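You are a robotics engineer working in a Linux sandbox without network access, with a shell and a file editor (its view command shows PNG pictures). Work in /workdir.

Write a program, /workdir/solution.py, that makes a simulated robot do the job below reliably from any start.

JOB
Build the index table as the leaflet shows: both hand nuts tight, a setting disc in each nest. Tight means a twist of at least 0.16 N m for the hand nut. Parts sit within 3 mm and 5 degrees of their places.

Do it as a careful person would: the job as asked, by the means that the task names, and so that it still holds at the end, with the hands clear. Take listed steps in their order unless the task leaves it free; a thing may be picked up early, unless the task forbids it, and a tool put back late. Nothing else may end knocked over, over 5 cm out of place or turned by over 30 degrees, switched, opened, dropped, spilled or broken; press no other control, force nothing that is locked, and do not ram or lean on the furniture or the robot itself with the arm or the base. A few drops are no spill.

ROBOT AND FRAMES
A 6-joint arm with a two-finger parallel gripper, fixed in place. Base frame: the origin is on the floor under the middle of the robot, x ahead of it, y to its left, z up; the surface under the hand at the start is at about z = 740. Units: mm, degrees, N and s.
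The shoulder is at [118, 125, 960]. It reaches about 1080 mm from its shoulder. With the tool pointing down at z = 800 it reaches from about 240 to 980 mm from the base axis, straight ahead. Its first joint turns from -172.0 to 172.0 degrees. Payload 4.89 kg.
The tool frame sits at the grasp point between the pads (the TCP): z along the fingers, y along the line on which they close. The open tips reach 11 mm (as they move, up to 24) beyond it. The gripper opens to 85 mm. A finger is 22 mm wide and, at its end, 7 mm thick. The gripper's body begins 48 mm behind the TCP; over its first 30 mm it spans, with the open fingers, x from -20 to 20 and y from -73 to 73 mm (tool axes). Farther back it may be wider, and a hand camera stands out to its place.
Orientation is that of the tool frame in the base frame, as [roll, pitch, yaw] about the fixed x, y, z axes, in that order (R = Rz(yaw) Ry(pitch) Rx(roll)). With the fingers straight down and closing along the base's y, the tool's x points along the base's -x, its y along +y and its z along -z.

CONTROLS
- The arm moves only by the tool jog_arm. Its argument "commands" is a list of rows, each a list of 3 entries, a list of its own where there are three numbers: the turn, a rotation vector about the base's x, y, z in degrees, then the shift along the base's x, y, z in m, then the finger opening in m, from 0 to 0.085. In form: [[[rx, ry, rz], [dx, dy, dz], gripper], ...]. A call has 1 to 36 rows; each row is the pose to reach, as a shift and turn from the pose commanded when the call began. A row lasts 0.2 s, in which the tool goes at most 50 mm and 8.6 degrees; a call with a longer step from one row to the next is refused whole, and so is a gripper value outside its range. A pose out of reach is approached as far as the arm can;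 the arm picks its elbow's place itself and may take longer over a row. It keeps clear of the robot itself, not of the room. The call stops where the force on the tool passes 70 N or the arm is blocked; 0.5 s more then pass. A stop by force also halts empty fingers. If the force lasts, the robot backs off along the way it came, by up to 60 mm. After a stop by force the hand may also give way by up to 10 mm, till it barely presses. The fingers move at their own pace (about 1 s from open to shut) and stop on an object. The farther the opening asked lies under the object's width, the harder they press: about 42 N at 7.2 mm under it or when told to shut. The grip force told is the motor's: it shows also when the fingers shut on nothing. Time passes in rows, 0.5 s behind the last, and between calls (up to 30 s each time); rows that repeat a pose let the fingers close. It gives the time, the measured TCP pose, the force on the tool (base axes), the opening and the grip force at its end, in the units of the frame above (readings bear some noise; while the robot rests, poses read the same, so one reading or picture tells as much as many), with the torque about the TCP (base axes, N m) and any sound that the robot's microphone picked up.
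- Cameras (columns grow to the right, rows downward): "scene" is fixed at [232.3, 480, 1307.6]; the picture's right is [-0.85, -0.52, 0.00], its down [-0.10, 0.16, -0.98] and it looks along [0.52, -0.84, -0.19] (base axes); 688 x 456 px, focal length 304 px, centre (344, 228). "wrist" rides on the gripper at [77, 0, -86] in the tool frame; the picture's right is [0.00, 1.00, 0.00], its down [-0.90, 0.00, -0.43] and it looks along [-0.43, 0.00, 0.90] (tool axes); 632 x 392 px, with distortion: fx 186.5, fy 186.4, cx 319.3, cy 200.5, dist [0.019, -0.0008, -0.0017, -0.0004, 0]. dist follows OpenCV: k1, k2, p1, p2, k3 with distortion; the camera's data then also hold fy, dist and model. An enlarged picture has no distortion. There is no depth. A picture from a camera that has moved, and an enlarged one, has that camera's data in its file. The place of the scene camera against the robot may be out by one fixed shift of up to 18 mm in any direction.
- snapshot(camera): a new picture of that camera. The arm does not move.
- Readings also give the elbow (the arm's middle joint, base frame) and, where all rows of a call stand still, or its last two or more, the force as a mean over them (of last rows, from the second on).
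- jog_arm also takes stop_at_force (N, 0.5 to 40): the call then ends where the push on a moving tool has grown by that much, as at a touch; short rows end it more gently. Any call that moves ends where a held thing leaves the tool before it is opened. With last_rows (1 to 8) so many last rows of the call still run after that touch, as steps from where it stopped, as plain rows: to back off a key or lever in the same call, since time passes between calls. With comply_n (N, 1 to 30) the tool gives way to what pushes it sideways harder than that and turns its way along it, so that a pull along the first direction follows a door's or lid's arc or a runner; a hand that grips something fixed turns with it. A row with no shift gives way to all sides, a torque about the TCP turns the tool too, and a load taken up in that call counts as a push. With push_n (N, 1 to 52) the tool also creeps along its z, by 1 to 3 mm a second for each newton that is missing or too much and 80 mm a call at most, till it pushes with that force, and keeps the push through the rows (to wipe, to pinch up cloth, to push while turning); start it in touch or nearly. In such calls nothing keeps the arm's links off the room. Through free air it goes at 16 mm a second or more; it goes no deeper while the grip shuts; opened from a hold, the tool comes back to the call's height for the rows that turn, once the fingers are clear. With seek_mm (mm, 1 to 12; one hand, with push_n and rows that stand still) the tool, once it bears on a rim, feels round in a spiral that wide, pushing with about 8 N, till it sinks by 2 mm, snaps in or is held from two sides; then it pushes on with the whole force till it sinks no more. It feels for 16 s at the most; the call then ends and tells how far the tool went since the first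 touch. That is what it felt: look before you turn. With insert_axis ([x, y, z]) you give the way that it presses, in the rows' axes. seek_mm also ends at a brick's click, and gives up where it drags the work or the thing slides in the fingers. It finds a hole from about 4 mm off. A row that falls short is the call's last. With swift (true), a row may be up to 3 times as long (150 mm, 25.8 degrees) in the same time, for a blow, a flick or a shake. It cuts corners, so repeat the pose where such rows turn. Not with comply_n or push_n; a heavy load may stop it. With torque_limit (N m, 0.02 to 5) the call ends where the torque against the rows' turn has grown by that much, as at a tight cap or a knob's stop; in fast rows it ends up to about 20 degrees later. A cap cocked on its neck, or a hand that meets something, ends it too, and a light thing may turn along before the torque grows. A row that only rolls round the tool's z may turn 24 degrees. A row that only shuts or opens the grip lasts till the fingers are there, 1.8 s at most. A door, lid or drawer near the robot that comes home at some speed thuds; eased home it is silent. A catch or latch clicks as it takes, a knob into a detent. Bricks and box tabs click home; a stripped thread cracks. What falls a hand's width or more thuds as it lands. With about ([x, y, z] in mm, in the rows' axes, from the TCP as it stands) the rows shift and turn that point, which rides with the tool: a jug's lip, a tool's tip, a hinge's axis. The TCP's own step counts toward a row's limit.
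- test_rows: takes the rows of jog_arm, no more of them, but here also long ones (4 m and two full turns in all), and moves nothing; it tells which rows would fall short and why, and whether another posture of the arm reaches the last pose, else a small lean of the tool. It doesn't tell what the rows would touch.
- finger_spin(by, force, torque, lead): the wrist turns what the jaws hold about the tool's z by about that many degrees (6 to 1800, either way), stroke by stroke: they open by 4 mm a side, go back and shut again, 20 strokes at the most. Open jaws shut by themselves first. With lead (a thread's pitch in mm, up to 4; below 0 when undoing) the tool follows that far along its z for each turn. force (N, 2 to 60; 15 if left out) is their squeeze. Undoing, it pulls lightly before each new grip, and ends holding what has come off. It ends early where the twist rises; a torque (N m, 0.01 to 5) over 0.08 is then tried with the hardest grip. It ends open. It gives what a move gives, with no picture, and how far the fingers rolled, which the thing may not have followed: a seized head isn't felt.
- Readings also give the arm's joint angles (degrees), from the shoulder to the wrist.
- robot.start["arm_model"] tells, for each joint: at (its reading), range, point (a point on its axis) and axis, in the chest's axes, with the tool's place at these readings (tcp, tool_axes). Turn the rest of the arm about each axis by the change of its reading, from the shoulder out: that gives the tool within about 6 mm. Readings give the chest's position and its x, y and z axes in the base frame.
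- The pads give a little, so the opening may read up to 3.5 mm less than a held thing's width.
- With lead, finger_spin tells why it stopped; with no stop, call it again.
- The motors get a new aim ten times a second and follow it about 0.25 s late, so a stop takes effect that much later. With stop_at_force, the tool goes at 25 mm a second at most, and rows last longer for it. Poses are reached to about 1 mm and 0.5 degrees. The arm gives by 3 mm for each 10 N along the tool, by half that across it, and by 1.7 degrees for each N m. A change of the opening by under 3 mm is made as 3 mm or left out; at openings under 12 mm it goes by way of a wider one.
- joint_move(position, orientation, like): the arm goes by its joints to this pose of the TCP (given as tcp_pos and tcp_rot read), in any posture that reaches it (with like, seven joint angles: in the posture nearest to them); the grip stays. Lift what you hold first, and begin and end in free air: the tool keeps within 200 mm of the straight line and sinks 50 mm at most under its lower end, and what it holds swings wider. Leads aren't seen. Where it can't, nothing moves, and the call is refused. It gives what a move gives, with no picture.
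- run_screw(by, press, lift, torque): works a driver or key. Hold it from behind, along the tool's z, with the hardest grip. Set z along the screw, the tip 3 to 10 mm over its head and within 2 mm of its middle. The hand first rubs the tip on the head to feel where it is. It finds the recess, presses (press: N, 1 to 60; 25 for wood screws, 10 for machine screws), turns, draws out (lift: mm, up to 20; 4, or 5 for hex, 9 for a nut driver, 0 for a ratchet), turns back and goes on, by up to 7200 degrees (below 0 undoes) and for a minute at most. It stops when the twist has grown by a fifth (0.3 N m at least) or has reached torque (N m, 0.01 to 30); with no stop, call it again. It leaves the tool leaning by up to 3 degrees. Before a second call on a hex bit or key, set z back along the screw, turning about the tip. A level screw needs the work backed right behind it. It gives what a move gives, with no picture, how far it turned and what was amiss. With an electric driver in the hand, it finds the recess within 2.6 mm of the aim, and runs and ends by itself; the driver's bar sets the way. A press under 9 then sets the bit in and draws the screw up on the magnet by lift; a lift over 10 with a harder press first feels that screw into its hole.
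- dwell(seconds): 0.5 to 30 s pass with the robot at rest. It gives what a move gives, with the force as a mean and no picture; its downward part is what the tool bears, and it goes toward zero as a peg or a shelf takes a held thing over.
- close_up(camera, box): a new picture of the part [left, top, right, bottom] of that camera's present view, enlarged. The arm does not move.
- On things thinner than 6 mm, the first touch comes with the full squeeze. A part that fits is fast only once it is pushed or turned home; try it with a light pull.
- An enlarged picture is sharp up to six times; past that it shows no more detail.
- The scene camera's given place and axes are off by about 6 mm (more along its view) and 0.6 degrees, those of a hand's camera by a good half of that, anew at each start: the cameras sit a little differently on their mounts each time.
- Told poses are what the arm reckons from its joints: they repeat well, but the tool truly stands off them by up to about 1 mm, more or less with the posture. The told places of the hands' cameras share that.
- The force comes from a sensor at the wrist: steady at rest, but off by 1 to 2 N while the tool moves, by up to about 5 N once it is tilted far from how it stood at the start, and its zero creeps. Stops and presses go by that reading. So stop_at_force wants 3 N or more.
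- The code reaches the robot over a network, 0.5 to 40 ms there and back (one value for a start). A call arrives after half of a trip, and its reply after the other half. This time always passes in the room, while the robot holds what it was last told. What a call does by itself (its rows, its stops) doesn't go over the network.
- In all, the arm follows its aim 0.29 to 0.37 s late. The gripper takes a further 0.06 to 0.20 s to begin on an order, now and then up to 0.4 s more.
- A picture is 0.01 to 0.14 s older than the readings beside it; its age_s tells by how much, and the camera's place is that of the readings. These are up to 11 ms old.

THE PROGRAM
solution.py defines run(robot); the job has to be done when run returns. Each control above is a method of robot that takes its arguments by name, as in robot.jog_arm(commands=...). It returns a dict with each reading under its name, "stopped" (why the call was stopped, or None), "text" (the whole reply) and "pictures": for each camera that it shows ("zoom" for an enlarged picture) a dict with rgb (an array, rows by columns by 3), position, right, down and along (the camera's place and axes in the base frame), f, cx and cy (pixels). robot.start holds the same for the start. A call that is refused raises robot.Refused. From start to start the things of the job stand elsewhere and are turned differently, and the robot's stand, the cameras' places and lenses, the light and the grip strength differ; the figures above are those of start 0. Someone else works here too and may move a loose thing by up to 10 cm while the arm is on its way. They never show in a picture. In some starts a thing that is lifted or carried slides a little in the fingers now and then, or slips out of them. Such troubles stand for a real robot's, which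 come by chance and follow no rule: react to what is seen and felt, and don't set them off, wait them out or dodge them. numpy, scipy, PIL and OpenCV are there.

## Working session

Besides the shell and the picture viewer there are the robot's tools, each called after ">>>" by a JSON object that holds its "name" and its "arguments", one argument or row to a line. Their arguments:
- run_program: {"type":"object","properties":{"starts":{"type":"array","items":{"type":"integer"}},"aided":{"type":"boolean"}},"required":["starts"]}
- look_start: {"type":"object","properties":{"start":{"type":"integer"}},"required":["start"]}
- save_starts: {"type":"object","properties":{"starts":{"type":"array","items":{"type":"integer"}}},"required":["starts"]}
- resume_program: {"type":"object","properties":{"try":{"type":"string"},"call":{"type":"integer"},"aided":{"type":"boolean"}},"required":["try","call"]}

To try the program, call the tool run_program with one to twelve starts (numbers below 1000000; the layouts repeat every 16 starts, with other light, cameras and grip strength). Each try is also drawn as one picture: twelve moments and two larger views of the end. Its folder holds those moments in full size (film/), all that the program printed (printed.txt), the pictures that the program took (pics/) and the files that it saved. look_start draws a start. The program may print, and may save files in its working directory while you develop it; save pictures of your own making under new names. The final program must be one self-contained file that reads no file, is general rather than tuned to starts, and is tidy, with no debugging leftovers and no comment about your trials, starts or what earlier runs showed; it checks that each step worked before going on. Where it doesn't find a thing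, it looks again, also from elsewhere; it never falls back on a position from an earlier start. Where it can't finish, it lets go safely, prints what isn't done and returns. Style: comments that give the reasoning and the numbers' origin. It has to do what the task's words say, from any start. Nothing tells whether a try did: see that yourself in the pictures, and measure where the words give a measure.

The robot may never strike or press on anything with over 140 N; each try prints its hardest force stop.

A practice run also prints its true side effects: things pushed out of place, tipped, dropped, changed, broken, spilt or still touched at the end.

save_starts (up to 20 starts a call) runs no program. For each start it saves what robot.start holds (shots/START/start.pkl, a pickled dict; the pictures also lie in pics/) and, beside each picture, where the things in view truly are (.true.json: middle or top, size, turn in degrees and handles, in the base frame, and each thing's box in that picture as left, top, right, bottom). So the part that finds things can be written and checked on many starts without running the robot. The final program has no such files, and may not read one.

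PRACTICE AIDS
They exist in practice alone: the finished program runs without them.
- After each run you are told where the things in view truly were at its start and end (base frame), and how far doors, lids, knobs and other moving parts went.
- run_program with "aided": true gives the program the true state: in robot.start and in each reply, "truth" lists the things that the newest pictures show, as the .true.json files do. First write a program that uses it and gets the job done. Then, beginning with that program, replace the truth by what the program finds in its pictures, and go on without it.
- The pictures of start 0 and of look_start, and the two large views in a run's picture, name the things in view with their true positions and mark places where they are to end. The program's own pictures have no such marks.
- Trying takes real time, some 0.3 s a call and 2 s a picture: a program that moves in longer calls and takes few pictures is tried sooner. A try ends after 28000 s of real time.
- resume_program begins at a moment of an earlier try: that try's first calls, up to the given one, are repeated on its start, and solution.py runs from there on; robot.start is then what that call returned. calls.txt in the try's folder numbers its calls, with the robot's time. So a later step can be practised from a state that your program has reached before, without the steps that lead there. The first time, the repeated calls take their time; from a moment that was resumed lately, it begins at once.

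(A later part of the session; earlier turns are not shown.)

>>> {"name": "run_program", "arguments": {
  "starts": [76,77,78,79,80,81,82,83,84,85,86,87]
}}

```text
start 76: the program ran to its end; ended at 754 s after 446 calls; force stops 0; side effects: none; picture: runs/061_start76/film.png
truly, at the start (base frame, mm): bed plate middle [423.0, -514.0, 788.0], turned -138.0 degrees; short bush middle [517.0, -330.0, 745.0], turned -132.0 degrees; tall bush middle [369.0, -276.0, 748.0], turned 72.0 degrees; driver wheel middle [151.0, -613.0, 759.0], turned -135.0 degrees; star wheel middle [304.0, -923.0, 755.0], turned -53.0 degrees; toothed pulley middle [298.0, -401.0, 750.0], turned -153.0 degrees; dial plate middle [578.0, -219.0, 753.0], turned -130.0 degrees; disc nest middle [670.0, -387.0, 748.0], turned -145.0 degrees; setting disc middle [79.0, -766.0, 746.0], turned 102.0 degrees; disc nest middle [427.0, -322.0, 748.0], turned 43.0 degrees; setting disc middle [3.0, -825.0, 746.0], turned -94.0 degrees; disc nest middle [842.0, -371.0, 748.0], turned -19.0 degrees; setting disc middle [272.0, -737.0, 746.0], turned -119.0 degrees; disc nest middle [672.0, -82.0, 748.0], turned -58.0 degrees; setting disc middle [143.0, -944.0, 746.0], turned -22.0 degrees; hand nut middle [16.0, -657.0, 750.0], turned 72.0 degrees
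truly, at the end (base frame, mm): bed plate middle [423.0, -514.0, 788.0], turned -138.0 degrees; driver wheel middle [378.0, -555.0, 786.0], turned -138.0 degrees; toothed pulley middle [386.0, -548.0, 808.0], turned -46.0 degrees; dial plate middle [464.0, -477.0, 810.0], turned -138.0 degrees; disc nest middle [515.0, -480.0, 813.0], turned -114.0 degrees; setting disc middle [515.0, -480.0, 823.0], turned 177.0 degrees; disc nest middle [461.0, -529.0, 813.0], turned 43.0 degrees; setting disc middle [411.0, -475.0, 823.0], turned -34.0 degrees; disc nest middle [466.0, -426.0, 813.0], turned -48.0 degrees; setting disc middle [461.0, -530.0, 823.0], turned -103.0 degrees; disc nest middle [411.0, -475.0, 813.0], turned -42.0 degrees; setting disc middle [466.0, -426.0, 823.0], turned 9.0 degrees; hand nut middle [464.0, -477.0, 834.0], turned 108.0 degrees; hand nut middle [386.0, -548.0, 829.0], turned 49.0 degrees; leaflet middle [655.0, -680.0, 873.0], turned -139.0 degrees
All steps are done.

start 77: the program ran to its end; ended at 724 s after 439 calls; force stops 0; side effects: none; picture: runs/061_start77/film.png
truly, at the start (base frame, mm): bed plate middle [519.0, -533.0, 788.0], turned -136.0 degrees; short bush middle [403.0, -456.0, 745.0], turned -115.0 degrees; tall bush middle [728.0, -458.0, 748.0], turned 3.0 degrees; driver wheel middle [222.0, -610.0, 759.0], turned 49.0 degrees; star wheel middle [379.0, -760.0, 755.0], turned -134.0 degrees; toothed pulley middle [114.0, -732.0, 750.0], turned -44.0 degrees; dial plate middle [618.0, -190.0, 753.0], turned 43.0 degrees; disc nest middle [685.0, -355.0, 748.0], turned -163.0 degrees; setting disc middle [92.0, -843.0, 746.0], turned -26.0 degrees; disc nest middle [838.0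, -346.0, 748.0], turned -135.0 degrees; setting disc middle [231.0, -875.0, 746.0], turned -138.0 degrees; disc nest middle [861.0, -234.0, 748.0], turned -47.0 degrees; setting disc middle [224.0, -769.0, 746.0], turned 122.0 degrees; disc nest middle [788.0, -65.0, 748.0], turned -41.0 degrees; setting disc middle [32.0, -708.0, 746.0], turned 174.0 degrees; hand nut middle [346.0, -425.0, 750.0], turned -34.0 degrees
truly, at the end (base frame, mm): bed plate middle [519.0, -533.0, 788.0], turned -136.0 degrees; driver wheel middle [476.0, -576.0, 786.0], turned -135.0 degrees; toothed pulley middle [484.0, -568.0, 808.0], turned 43.0 degrees; dial plate middle [559.0, -495.0, 810.0], turned 44.0 degrees; disc nest middle [558.0, -546.0, 813.0], turned 167.0 degrees; setting disc middle [507.0, -494.0, 823.0], turned 50.0 degrees; disc nest middle [610.0, -495.0, 813.0], turned -119.0 degrees; setting disc middle [610.0, -495.0, 823.0], turned -63.0 degrees; disc nest middle [559.0, -443.0, 813.0], turned -78.0 degrees; setting disc middle [558.0, -546.0, 823.0], turned 152.0 degrees; disc nest middle [506.0, -494.0, 813.0], turned -40.0 degrees; setting disc middle [559.0, -443.0, 823.0], turned -141.0 degrees; hand nut middle [483.0, -568.0, 829.0], turned -38.0 degrees; hand nut middle [559.0, -495.0, 834.0], turned 111.0 degrees; leaflet middle [660.0, -753.0, 873.0], turned -139.0 degrees
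short bush: the short bush isn't where it was
All steps are done.

start 78: the program ran to its end; ended at 940 s after 538 calls; force stops 0; side effects: none; picture: runs/061_start78/film.png
truly, at the start (base frame, mm): bed plate middle [451.0, -437.0, 788.0], turned -133.0 degrees; short bush middle [386.0, -225.0, 745.0], turned 161.0 degrees; tall bush middle [693.0, -401.0, 748.0], turned -14.0 degrees; driver wheel middle [243.0, -679.0, 759.0], turned 144.0 degrees; star wheel middle [335.0, -903.0, 755.0], turned 143.0 degrees; toothed pulley middle [200.0, -450.0, 750.0], turned -62.0 degrees; dial plate middle [600.0, -220.0, 753.0], turned -136.0 degrees; disc nest middle [884.0, -161.0, 748.0], turned 132.0 degrees; setting disc middle [143.0, -837.0, 746.0], turned -133.0 degrees; disc nest middle [749.0, -331.0, 748.0], turned -136.0 degrees; setting disc middle [72.0, -747.0, 746.0], turned 166.0 degrees; disc nest middle [824.0, -235.0, 748.0], turned -135.0 degrees; setting disc middle [455.0, -642.0, 746.0], turned 37.0 degrees; disc nest middle [705.0, -86.0, 748.0], turned -56.0 degrees; setting disc middle [464.0, -833.0, 746.0], turned -13.0 degrees; hand nut middle [241.0, -392.0, 750.0], turned 19.0 degrees
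truly, at the end (base frame, mm): bed plate middle [451.0, -437.0, 788.0], turned -133.0 degrees; driver wheel middle [410.0, -481.0, 786.0], turned -133.0 degrees; toothed pulley middle [417.0, -473.0, 808.0], turned 47.0 degrees; dial plate middle [489.0, -396.0, 810.0], turned -133.0 degrees; disc nest middle [437.0, -398.0, 813.0], turned 147.0 degrees; setting disc middle [437.0, -399.0, 823.0], turned -58.0 degrees; disc nest middle [491.0, -449.0, 813.0], turned -152.0 degrees; setting disc middle [488.0, -345.0, 823.0], turned -148.0 degrees; disc nest middle [541.0, -395.0, 813.0], turned -135.0 degrees; setting disc middle [491.0, -449.0, 823.0], turned 61.0 degrees; disc nest middle [488.0, -344.0, 813.0], turned -86.0 degrees; setting disc middle [541.0, -394.0, 823.0], turned 46.0 degrees; hand nut middle [489.0, -396.0, 834.0], turned 70.0 degrees; hand nut middle [417.0, -473.0, 829.0], turned -124.0 degrees; leaflet middle [726.0, -614.0, 873.0], turned -141.0 degrees
star wheel: the part left the fingers
setting disc 1: the part left the fingers
setting disc 3: the part left the fingers
All steps are done.

start 79: the program ran to its end; ended at 708 s after 436 calls; force stops 0; side effects: none; picture: runs/061_start79/film.png
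truly, at the start (base frame, mm): bed plate middle [427.0, -520.0, 788.0], turned 44.0 degrees; short bush middle [409.0, -317.0, 745.0], turned -47.0 degrees; tall bush middle [436.0, -713.0, 748.0], turned -10.0 degrees; driver wheel middle [217.0, -676.0, 759.0], turned 134.0 degrees; star wheel middle [146.0, -864.0, 755.0], turned 72.0 degrees; toothed pulley middle [579.0, -583.0, 750.0], turned -150.0 degrees; dial plate middle [566.0, -300.0, 753.0], turned -48.0 degrees; disc nest middle [648.0, -442.0, 748.0], turned -117.0 degrees; setting disc middle [37.0, -676.0, 746.0], turned 169.0 degrees; disc nest middle [661.0, -158.0, 748.0], turned 159.0 degrees; setting disc middle [-50.0, -840.0, 746.0], turned -157.0 degrees; disc nest middle [751.0, -285.0, 748.0], turned 132.0 degrees; setting disc middle [323.0, -769.0, 746.0], turned 14.0 degrees; disc nest middle [809.0, -589.0, 748.0], turned 39.0 degrees; setting disc middle [400.0, -969.0, 746.0], turned -91.0 degrees; hand nut middle [266.0, -499.0, 750.0], turned 37.0 degrees
truly, at the end (base frame, mm): bed plate middle [427.0, -520.0, 788.0], turned 44.0 degrees; driver wheel middle [471.0, -477.0, 786.0], turned 44.0 degrees; toothed pulley middle [463.0, -485.0, 808.0], turned -134.0 degrees; dial plate middle [387.0, -558.0, 810.0], turned -45.0 degrees; disc nest middle [387.0, -506.0, 813.0], turned -146.0 degrees; setting disc middle [335.0, -558.0, 823.0], turned -101.0 degrees; disc nest middle [439.0, -559.0, 813.0], turned 174.0 degrees; setting disc middle [439.0, -559.0, 823.0], turned -68.0 degrees; disc nest middle [387.0, -610.0, 813.0], turned 87.0 degrees; setting disc middle [388.0, -507.0, 823.0], turned 30.0 degrees; disc nest middle [335.0, -558.0, 813.0], turned -50.0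 degrees; setting disc middle [387.0, -610.0, 823.0], turned -76.0 degrees; hand nut middle [463.0, -485.0, 829.0], turned 144.0 degrees; hand nut middle [387.0, -558.0, 834.0], turned 96.0 degrees; leaflet middle [610.0, -789.0, 873.0], turned -130.0 degrees
All steps are done.

start 80: the program ran to its end; ended at 901 s after 521 calls; force stops 0; side effects: none; picture: runs/061_start80/film.png
truly, at the start (base frame, mm): bed plate middle [569.0, -499.0, 788.0], turned -135.0 degrees; short bush middle [418.0, -468.0, 745.0], turned -4.0 degrees; tall bush middle [525.0, -370.0, 748.0], turned 145.0 degrees; driver wheel middle [278.0, -668.0, 759.0], turned -130.0 degrees; star wheel middle [420.0, -814.0, 755.0], turned -38.0 degrees; toothed pulley middle [619.0, -663.0, 750.0], turned -164.0 degrees; dial plate middle [714.0, -206.0, 753.0], turned -17.0 degrees; disc nest middle [924.0, -320.0, 748.0], turned -65.0 degrees; setting disc middle [180.0, -769.0, 746.0], turned 38.0 degrees; disc nest middle [909.0, -84.0, 748.0], turned -22.0 degrees; setting disc middle [461.0, -954.0, 746.0], turned 161.0 degrees; disc nest middle [949.0, -184.0, 748.0], turned -151.0 degrees; setting disc middle [205.0, -879.0, 746.0], turned -129.0 degrees; disc nest middle [937.0, -499.0, 748.0], turned -10.0 degrees; setting disc middle [361.0, -942.0, 746.0], turned 30.0 degrees; hand nut middle [459.0, -420.0, 750.0], turned 65.0 degrees
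truly, at the end (base frame, mm): bed plate middle [569.0, -498.0, 788.0], turned -135.0 degrees; driver wheel middle [525.0, -542.0, 786.0], turned -135.0 degrees; star wheel middle [608.0, -459.0, 788.0], turned -45.0 degrees; toothed pulley middle [533.0, -534.0, 808.0], turned -47.0 degrees; dial plate middle [608.0, -460.0, 810.0], turned -45.0 degrees; disc nest middle [660.0, -460.0, 813.0], turned -33.0 degrees; setting disc middle [660.0, -460.0, 823.0], turned 113.0 degrees; disc nest middle [556.0, -460.0, 813.0], turned -7.0 degrees; setting disc middle [608.0, -512.0, 823.0], turned 177.0 degrees; disc nest middle [607.0, -408.0, 813.0], turned 180.0 degrees; setting disc middle [555.0, -461.0, 823.0], turned -54.0 degrees; disc nest middle [608.0, -512.0, 813.0], turned -25.0 degrees; setting disc middle [607.0, -409.0, 823.0], turned 65.0 degrees; hand nut middle [534.0, -534.0, 829.0], turned 60.0 degrees; hand nut middle [608.0, -459.0, 834.0], turned -113.0 degrees; leaflet middle [754.0, -764.0, 873.0], turned -139.0 degrees
driver wheel: the part left the fingers
disc nest 2: the part left the fingers
All steps are done.

start 81: the program ran to its end; ended at 757 s after 446 calls; force stops 0; side effects: none; picture: runs/061_start81/film.png
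truly, at the start (base frame, mm): bed plate middle [548.0, -517.0, 788.0], turned 137.0 degrees; short bush middle [381.0, -389.0, 745.0], turned 41.0 degrees; tall bush middle [577.0, -238.0, 748.0], turned 68.0 degrees; driver wheel middle [228.0, -665.0, 759.0], turned -139.0 degrees; star wheel middle [436.0, -711.0, 755.0], turned -131.0 degrees; toothed pulley middle [316.0, -586.0, 750.0], turned -61.0 degrees; dial plate middle [985.0, -343.0, 753.0], turned 104.0 degrees; disc nest middle [706.0, -348.0, 748.0], turned -127.0 degrees; setting disc middle [294.0, -790.0, 746.0], turned -77.0 degrees; disc nest middle [689.0, -236.0, 748.0], turned -114.0 degrees; setting disc middle [155.0, -787.0, 746.0], turned -139.0 degrees; disc nest middle [851.0, -461.0, 748.0], turned -121.0 degrees; setting disc middle [226.0, -983.0, 746.0], turned -84.0 degrees; disc nest middle [805.0, -125.0, 748.0], turned 45.0 degrees; setting disc middle [175.0, -886.0, 746.0], turned 119.0 degrees; hand nut middle [77.0, -756.0, 750.0], turned 23.0 degrees
truly, at the end (base frame, mm): bed plate middle [548.0, -516.0, 788.0], turned 137.0 degrees; driver wheel middle [504.0, -475.0, 786.0], turned 137.0 degrees; toothed pulley middle [512.0, -482.0, 808.0], turned -45.0 degrees; dial plate middle [588.0, -554.0, 810.0], turned 47.0 degrees; disc nest middle [537.0, -556.0, 813.0], turned -126.0 degrees; setting disc middle [537.0, -555.0, 823.0], turned -32.0 degrees; disc nest middle [640.0, -552.0, 813.0], turned -84.0 degrees; setting disc middle [590.0, -606.0, 823.0], turned -139.0 degrees; disc nest middle [590.0, -606.0, 813.0], turned 179.0 degrees; setting disc middle [587.0, -502.0, 823.0], turned -68.0 degrees; disc nest middle [587.0, -502.0, 813.0], turned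 -15.0 degrees; setting disc middle [640.0, -552.0, 823.0], turned -166.0 degrees; hand nut middle [588.0, -554.0, 834.0], turned 69.0 degrees; hand nut middle [511.0, -482.0, 829.0], turned 100.0 degrees; leaflet middle [736.0, -722.0, 873.0], turned -137.0 degrees
All steps are done.

start 82: the program ran to its end; ended at 859 s after 523 calls; force stops 0; side effects: none; picture: runs/061_start82/film.png
truly, at the start (base frame, mm): bed plate middle [475.0, -460.0, 788.0], turned -135.0 degrees; short bush middle [283.0, -351.0, 745.0], turned 46.0 degrees; tall bush middle [388.0, -221.0, 748.0], turned -139.0 degrees; driver wheel middle [207.0, -564.0, 759.0], turned -131.0 degrees; star wheel middle [296.0, -749.0, 755.0], turned -142.0 degrees; toothed pulley middle [344.0, -417.0, 750.0], turned 105.0 degrees; dial plate middle [583.0, -194.0, 753.0], turned -135.0 degrees; disc nest middle [824.0, -365.0, 748.0], turned -20.0 degrees; setting disc middle [89.0, -643.0, 746.0], turned 150.0 degrees; disc nest middle [388.0, -321.0, 748.0], turned -12.0 degrees; setting disc middle [153.0, -724.0, 746.0], turned -15.0 degrees; disc nest middle [814.0, -183.0, 748.0], turned 67.0 degrees; setting disc middle [187.0, -812.0, 746.0], turned -46.0 degrees; disc nest middle [665.0, -77.0, 748.0], turned 160.0 degrees; setting disc middle [366.0, -900.0, 746.0], turned 96.0 degrees; hand nut middle [58.0, -567.0, 750.0], turned 118.0 degrees
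truly, at the end (base frame, mm): bed plate middle [475.0, -460.0, 788.0], turned -135.0 degrees; driver wheel middle [432.0, -503.0, 786.0], turned -136.0 degrees; toothed pulley middle [440.0, -495.0, 808.0], turned 136.0 degrees; dial plate middle [514.0, -422.0, 810.0], turned -135.0 degrees; disc nest middle [566.0, -422.0, 813.0], turned 10.0 degrees; setting disc middle [565.0, -422.0, 823.0], turned -135.0 degrees; disc nest middle [514.0, -473.0, 813.0], turned -11.0 degrees; setting disc middle [513.0, -474.0, 823.0], turned 16.0 degrees; disc nest middle [461.0, -422.0, 813.0], turned 82.0 degrees; setting disc middle [461.0, -422.0, 823.0], turned 29.0 degrees; disc nest middle [514.0, -370.0, 813.0], turned 130.0 degrees; setting disc middle [514.0, -369.0, 823.0], turned 126.0 degrees; hand nut middle [514.0, -421.0, 834.0], turned 158.0 degrees; hand nut middle [439.0, -495.0, 829.0], turned -126.0 degrees; leaflet middle [652.0, -725.0, 873.0], turned -144.0 degrees
toothed pulley: the pulley didn't drop onto its square
All steps are done.

start 83: the program ran to its end; ended at 726 s after 432 calls; force stops 0; side effects: none; picture: runs/061_start83/film.png
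truly, at the start (base frame, mm): bed plate middle [457.0, -428.0, 788.0], turned 51.0 degrees; short bush middle [416.0, -691.0, 745.0], turned -128.0 degrees; tall bush middle [357.0, -297.0, 748.0], turned -44.0 degrees; driver wheel middle [228.0, -561.0, 759.0], turned 134.0 degrees; star wheel middle [296.0, -727.0, 755.0], turned 55.0 degrees; toothed pulley middle [629.0, -447.0, 750.0], turned 46.0 degrees; dial plate middle [612.0, -189.0, 753.0], turned -133.0 degrees; disc nest middle [665.0, -339.0, 748.0], turned -122.0 degrees; setting disc middle [148.0, -763.0, 746.0], turned -26.0 degrees; disc nest middle [907.0, -206.0, 748.0], turned 18.0 degrees; setting disc middle [157.0, -908.0, 746.0], turned 131.0 degrees; disc nest middle [750.0, -410.0, 748.0], turned -18.0 degrees; setting disc middle [280.0, -899.0, 746.0], turned -9.0 degrees; disc nest middle [766.0, -120.0, 748.0], turned 162.0 degrees; setting disc middle [99.0, -594.0, 746.0], turned 98.0 degrees; hand nut middle [252.0, -387.0, 750.0], turned -139.0 degrees
truly, at the end (base frame, mm): bed plate middle [457.0, -428.0, 788.0], turned 51.0 degrees; driver wheel middle [496.0, -381.0, 786.0], turned 50.0 degrees; toothed pulley middle [489.0, -389.0, 808.0], turned 52.0 degrees; dial plate middle [422.0, -470.0, 810.0], turned -130.0 degrees; disc nest middle [417.0, -419.0, 813.0], turned -152.0 degrees; setting disc middle [370.0, -475.0, 823.0], turned 49.0 degrees; disc nest middle [473.0, -465.0, 813.0], turned 33.0 degrees; setting disc middle [473.0, -465.0, 823.0], turned -154.0 degrees; disc nest middle [370.0, -475.0, 813.0], turned -108.0 degrees; setting disc middle [426.0, -521.0, 823.0], turned 5.0 degrees; disc nest middle [427.0, -522.0, 813.0], turned 118.0 degrees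; setting disc middle [417.0, -419.0, 823.0], turned 127.0 degrees; hand nut middle [422.0, -470.0, 834.0], turned -120.0 degrees; hand nut middle [488.0, -389.0, 829.0], turned -33.0 degrees; leaflet middle [637.0, -717.0, 873.0], turned -127.0 degrees
All steps are done.

start 84: the program ran to its end; ended at 924 s after 538 calls; force stops 0; side effects: none; picture: runs/061_start84/film.png
truly, at the start (base frame, mm): bed plate middle [505.0, -515.0, 788.0], turned -132.0 degrees; short bush middle [460.0, -290.0, 745.0], turned 110.0 degrees; tall bush middle [332.0, -325.0, 748.0], turned -167.0 degrees; driver wheel middle [150.0, -559.0, 759.0], turned -34.0 degrees; star wheel middle [339.0, -697.0, 755.0], turned -119.0 degrees; toothed pulley middle [238.0, -455.0, 750.0], turned 50.0 degrees; dial plate middle [604.0, -206.0, 753.0], turned -137.0 degrees; disc nest middle [934.0, -371.0, 748.0], turned 15.0 degrees; setting disc middle [212.0, -735.0, 746.0], turned 41.0 degrees; disc nest middle [423.0, -367.0, 748.0], turned -129.0 degrees; setting disc middle [65.0, -806.0, 746.0], turned -162.0 degrees; disc nest middle [787.0, -143.0, 748.0], turned 55.0 degrees; setting disc middle [297.0, -971.0, 746.0], turned -105.0 degrees; disc nest middle [717.0, -35.0, 748.0], turned 31.0 degrees; setting disc middle [302.0, -834.0, 746.0], turned 61.0 degrees; hand nut middle [93.0, -717.0, 750.0], turned -6.0 degrees
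truly, at the end (base frame, mm): bed plate middle [505.0, -515.0, 788.0], turned -132.0 degrees; driver wheel middle [464.0, -561.0, 786.0], turned -131.0 degrees; toothed pulley middle [471.0, -552.0, 808.0], turned 137.0 degrees; dial plate middle [541.0, -474.0, 810.0], turned -132.0 degrees; disc nest middle [593.0, -471.0, 813.0], turned 45.0 degrees; setting disc middle [544.0, -526.0, 823.0], turned 41.0 degrees; disc nest middle [544.0, -526.0, 813.0], turned -159.0 degrees; setting disc middle [489.0, -477.0, 823.0], turned -68.0 degrees; disc nest middle [539.0, -422.0, 813.0], turned 34.0 degrees; setting disc middle [539.0, -422.0, 823.0], turned -73.0 degrees; disc nest middle [490.0, -477.0, 813.0], turned 50.0 degrees; setting disc middle [593.0, -472.0, 823.0], turned 136.0 degrees; hand nut middle [541.0, -474.0, 834.0], turned 28.0 degrees; hand nut middle [471.0, -552.0, 829.0], turned -126.0 degrees; leaflet middle [614.0, -721.0, 873.0], turned -134.0 degrees
short bush: the part left the fingers
disc nest 3: the part left the fingers
setting disc 3: the part left the fingers
All steps are done.

start 85: the program ran to its end; ended at 854 s after 492 calls; force stops 0; side effects: none; picture: runs/061_start85/film.png
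truly, at the start (base frame, mm): bed plate middle [475.0, -542.0, 788.0], turned -130.0 degrees; short bush middle [470.0, -718.0, 745.0], turned -26.0 degrees; tall bush middle [397.0, -395.0, 748.0], turned 116.0 degrees; driver wheel middle [132.0, -655.0, 759.0], turned -21.0 degrees; star wheel middle [352.0, -772.0, 755.0], turned -130.0 degrees; toothed pulley middle [347.0, -421.0, 750.0], turned 44.0 degrees; dial plate middle [581.0, -257.0, 753.0], turned -129.0 degrees; disc nest middle [778.0, -123.0, 748.0], turned -74.0 degrees; setting disc middle [56.0, -802.0, 746.0], turned -84.0 degrees; disc nest middle [804.0, -480.0, 748.0], turned -24.0 degrees; setting disc middle [219.0, -802.0, 746.0], turned -126.0 degrees; disc nest middle [758.0, -301.0, 748.0], turned 61.0 degrees; setting disc middle [382.0, -968.0, 746.0], turned 60.0 degrees; disc nest middle [703.0, -423.0, 748.0], turned -42.0 degrees; setting disc middle [292.0, -929.0, 746.0], turned -154.0 degrees; hand nut middle [206.0, -519.0, 750.0], turned 133.0 degrees
truly, at the end (base frame, mm): bed plate middle [475.0, -542.0, 788.0], turned -130.0 degrees; driver wheel middle [436.0, -589.0, 786.0], turned -130.0 degrees; toothed pulley middle [443.0, -581.0, 808.0], turned 138.0 degrees; dial plate middle [510.0, -499.0, 810.0], turned -128.0 degrees; disc nest middle [458.0, -506.0, 813.0], turned -44.0 degrees; setting disc middle [458.0, -506.0, 823.0], turned -24.0 degrees; disc nest middle [562.0, -493.0, 813.0], turned 21.0 degrees; setting disc middle [516.0, -551.0, 823.0], turned -95.0 degrees; disc nest middle [504.0, -448.0, 813.0], turned 31.0 degrees; setting disc middle [504.0, -448.0, 823.0], turned 75.0 degrees; disc nest middle [517.0, -551.0, 813.0], turned -57.0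 degrees; setting disc middle [562.0, -494.0, 823.0], turned -109.0 degrees; hand nut middle [510.0, -499.0, 834.0], turned 147.0 degrees; hand nut middle [443.0, -580.0, 829.0], turned 12.0 degrees; leaflet middle [642.0, -783.0, 873.0], turned -142.0 degrees
star wheel: the part left the fingers
dial plate: the dial plate isn't where it was
All steps are done.

start 86: the program ran to its end; ended at 675 s after 418 calls; force stops 0; side effects: none; picture: runs/061_start86/film.png
truly, at the start (base frame, mm): bed plate middle [502.0, -498.0, 788.0], turned -137.0 degrees; short bush middle [695.0, -490.0, 745.0], turned 46.0 degrees; tall bush middle [478.0, -301.0, 748.0], turned -100.0 degrees; driver wheel middle [226.0, -604.0, 759.0], turned -136.0 degrees; star wheel middle [355.0, -729.0, 755.0], turned -127.0 degrees; toothed pulley middle [273.0, -478.0, 750.0], turned -65.0 degrees; dial plate middle [651.0, -175.0, 753.0], turned 40.0 degrees; disc nest middle [699.0, -362.0, 748.0], turned 23.0 degrees; setting disc middle [182.0, -867.0, 746.0], turned -17.0 degrees; disc nest middle [843.0, -399.0, 748.0], turned 37.0 degrees; setting disc middle [427.0, -883.0, 746.0], turned 179.0 degrees; disc nest middle [758.0, -77.0, 748.0], turned 127.0 degrees; setting disc middle [157.0, -731.0, 746.0], turned 172.0 degrees; disc nest middle [822.0, -306.0, 748.0], turned 39.0 degrees; setting disc middle [581.0, -592.0, 746.0], turned -40.0 degrees; hand nut middle [117.0, -665.0, 750.0], turned -136.0 degrees
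truly, at the end (base frame, mm): bed plate middle [502.0, -498.0, 788.0], turned -137.0 degrees; driver wheel middle [457.0, -539.0, 786.0], turned -137.0 degrees; toothed pulley middle [465.0, -532.0, 808.0], turned 44.0 degrees; dial plate middle [542.0, -460.0, 810.0], turned 43.0 degrees; disc nest middle [540.0, -512.0, 813.0], turned 8.0 degrees; setting disc middle [490.0, -458.0, 823.0], turned 58.0 degrees; disc nest middle [594.0, -462.0, 813.0], turned 67.0 degrees; setting disc middle [593.0, -462.0, 823.0], turned -151.0 degrees; disc nest middle [490.0, -458.0, 813.0], turned 127.0 degrees; setting disc middle [544.0, -408.0, 823.0], turned -158.0 degrees; disc nest middle [544.0, -408.0, 813.0], turned 9.0 degrees; setting disc middle [539.0, -512.0, 823.0], turned -25.0 degrees; hand nut middle [542.0, -460.0, 834.0], turned -116.0 degrees; hand nut middle [465.0, -532.0, 829.0], turned 6.0 degrees; leaflet middle [743.0, -683.0, 873.0], turned -136.0 degrees
All steps are done.

start 87: the program ran to its end; ended at 719 s after 442 calls; force stops 0; side effects: none; picture: runs/061_start87/film.png
truly, at the start (base frame, mm): bed plate middle [437.0, -552.0, 788.0], turned -159.0 degrees; short bush middle [322.0, -400.0, 745.0], turned 156.0 degrees; tall bush middle [408.0, -353.0, 748.0], turned 51.0 degrees; driver wheel middle [140.0, -650.0, 759.0], turned -128.0 degrees; star wheel middle [249.0, -766.0, 755.0], turned -43.0 degrees; toothed pulley middle [291.0, -451.0, 750.0], turned -124.0 degrees; dial plate middle [557.0, -243.0, 753.0], turned 48.0 degrees; disc nest middle [861.0, -410.0, 748.0], turned 98.0 degrees; setting disc middle [106.0, -870.0, 746.0], turned 40.0 degrees; disc nest middle [637.0, -426.0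, 748.0], turned -115.0 degrees; setting disc middle [-8.0, -773.0, 746.0], turned 26.0 degrees; disc nest middle [756.0, -345.0, 748.0], turned -28.0 degrees; setting disc middle [435.0, -917.0, 746.0], turned 149.0 degrees; disc nest middle [862.0, -248.0, 748.0], turned -79.0 degrees; setting disc middle [172.0, -913.0, 746.0], turned -66.0 degrees; hand nut middle [179.0, -518.0, 750.0], turned 89.0 degrees
truly, at the end (base frame, mm): bed plate middle [437.0, -552.0, 788.0], turned -159.0 degrees; driver wheel middle [380.0, -574.0, 786.0], turned -159.0 degrees; toothed pulley middle [390.0, -570.0, 808.0], turned -71.0 degrees; dial plate middle [488.0, -533.0, 810.0], turned 21.0 degrees; disc nest middle [509.0, -485.0, 813.0], turned 67.0 degrees; setting disc middle [509.0, -484.0, 823.0], turned 55.0 degrees; disc nest middle [467.0, -580.0, 813.0], turned -145.0 degrees; setting disc middle [441.0, -511.0, 823.0], turned 86.0 degrees; disc nest middle [536.0, -554.0, 813.0], turned -28.0 degrees; setting disc middle [466.0, -580.0, 823.0], turned 149.0 degrees; disc nest middle [440.0, -511.0, 813.0], turned -79.0 degrees; setting disc middle [535.0, -554.0, 823.0], turned 9.0 degrees; hand nut middle [488.0, -533.0, 834.0], turned 103.0 degrees; hand nut middle [390.0, -570.0, 829.0], turned 88.0 degrees; leaflet middle [686.0, -746.0, 873.0], turned -124.0 degrees
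All steps are done.
```

```bash
cd /workdir && md5sum solution.py runs/059_start64/solution.py runs/061_start87/solution.py && grep -cE "_log|_peek|pickle|open\(" solution.py; for f in runs/059_*/printed.txt runs/061_*/printed.txt; do echo "$(dirname $f | sed 's/.*start//') slips=$(grep -c 'left the fingers' $f) moved=$(grep -cE "isn't where|isn't between" $f) other=$(grep -vcE "left the fingers|isn't where|isn't between|All steps" $f) $(tail -1 $f)"; done | awk '{split($2,a,"=");split($3,b,"=");split($4,c,"="); s+=a[2]; ns+=a[2]>0; m+=b[2]>0; o+=c[2]; d+=($5=="All")} END{print "slips",s,"in",ns,"tries; part not where expected in",m,"tries; other setbacks",o,"; done",d}'
```

```text
c29cfb12b7f72994c415135b1e7e1ec6  solution.py
c29cfb12b7f72994c415135b1e7e1ec6  runs/059_start64/solution.py
c29cfb12b7f72994c415135b1e7e1ec6  runs/061_start87/solution.py
0
slips 15 in 8 tries; part not where expected in 6 tries; other setbacks 3 ; done 24
```

View /workdir/runs/061_start84/film.png

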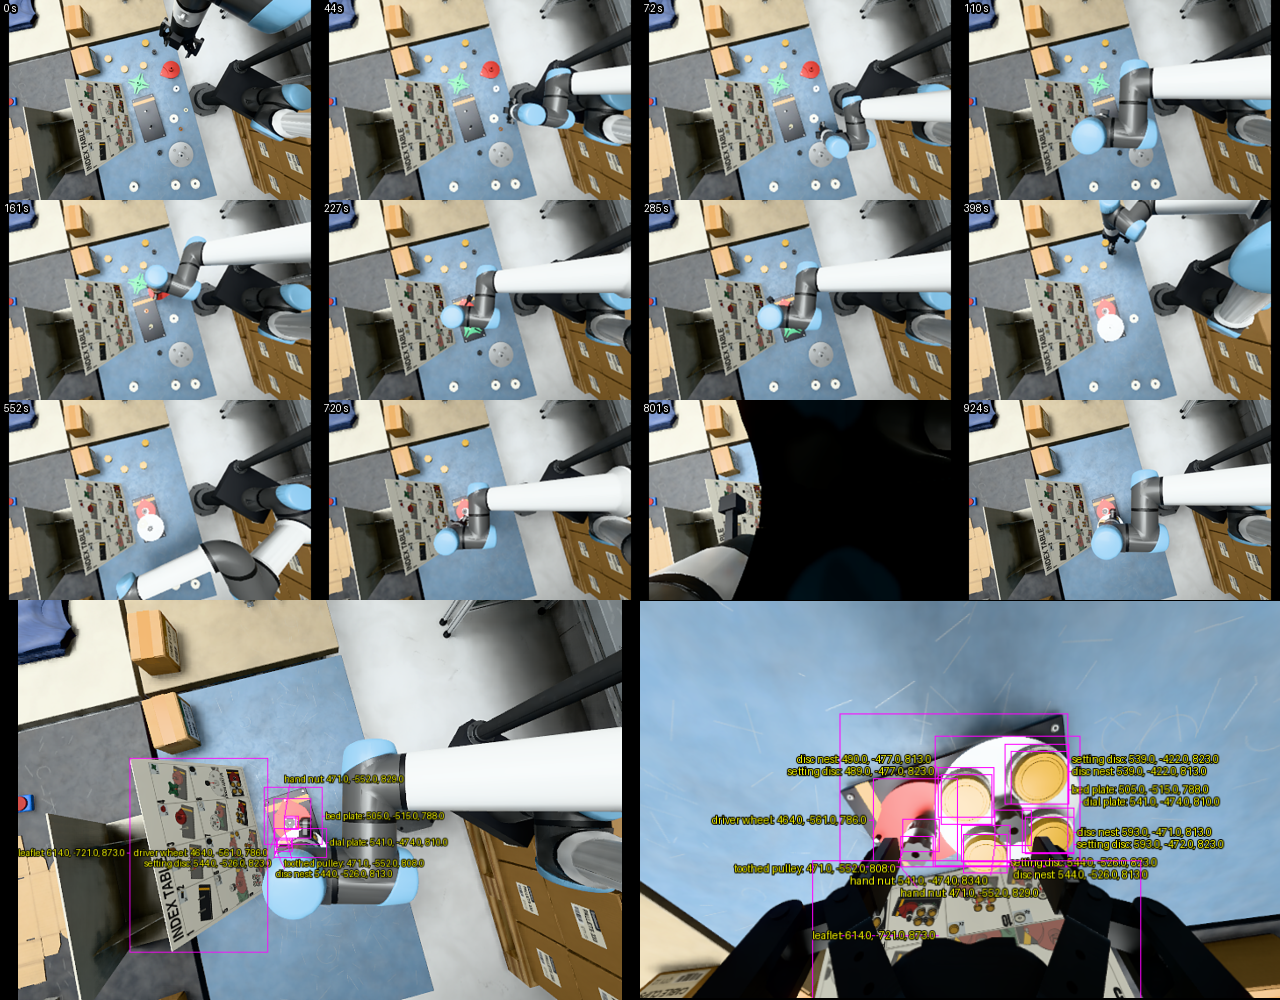

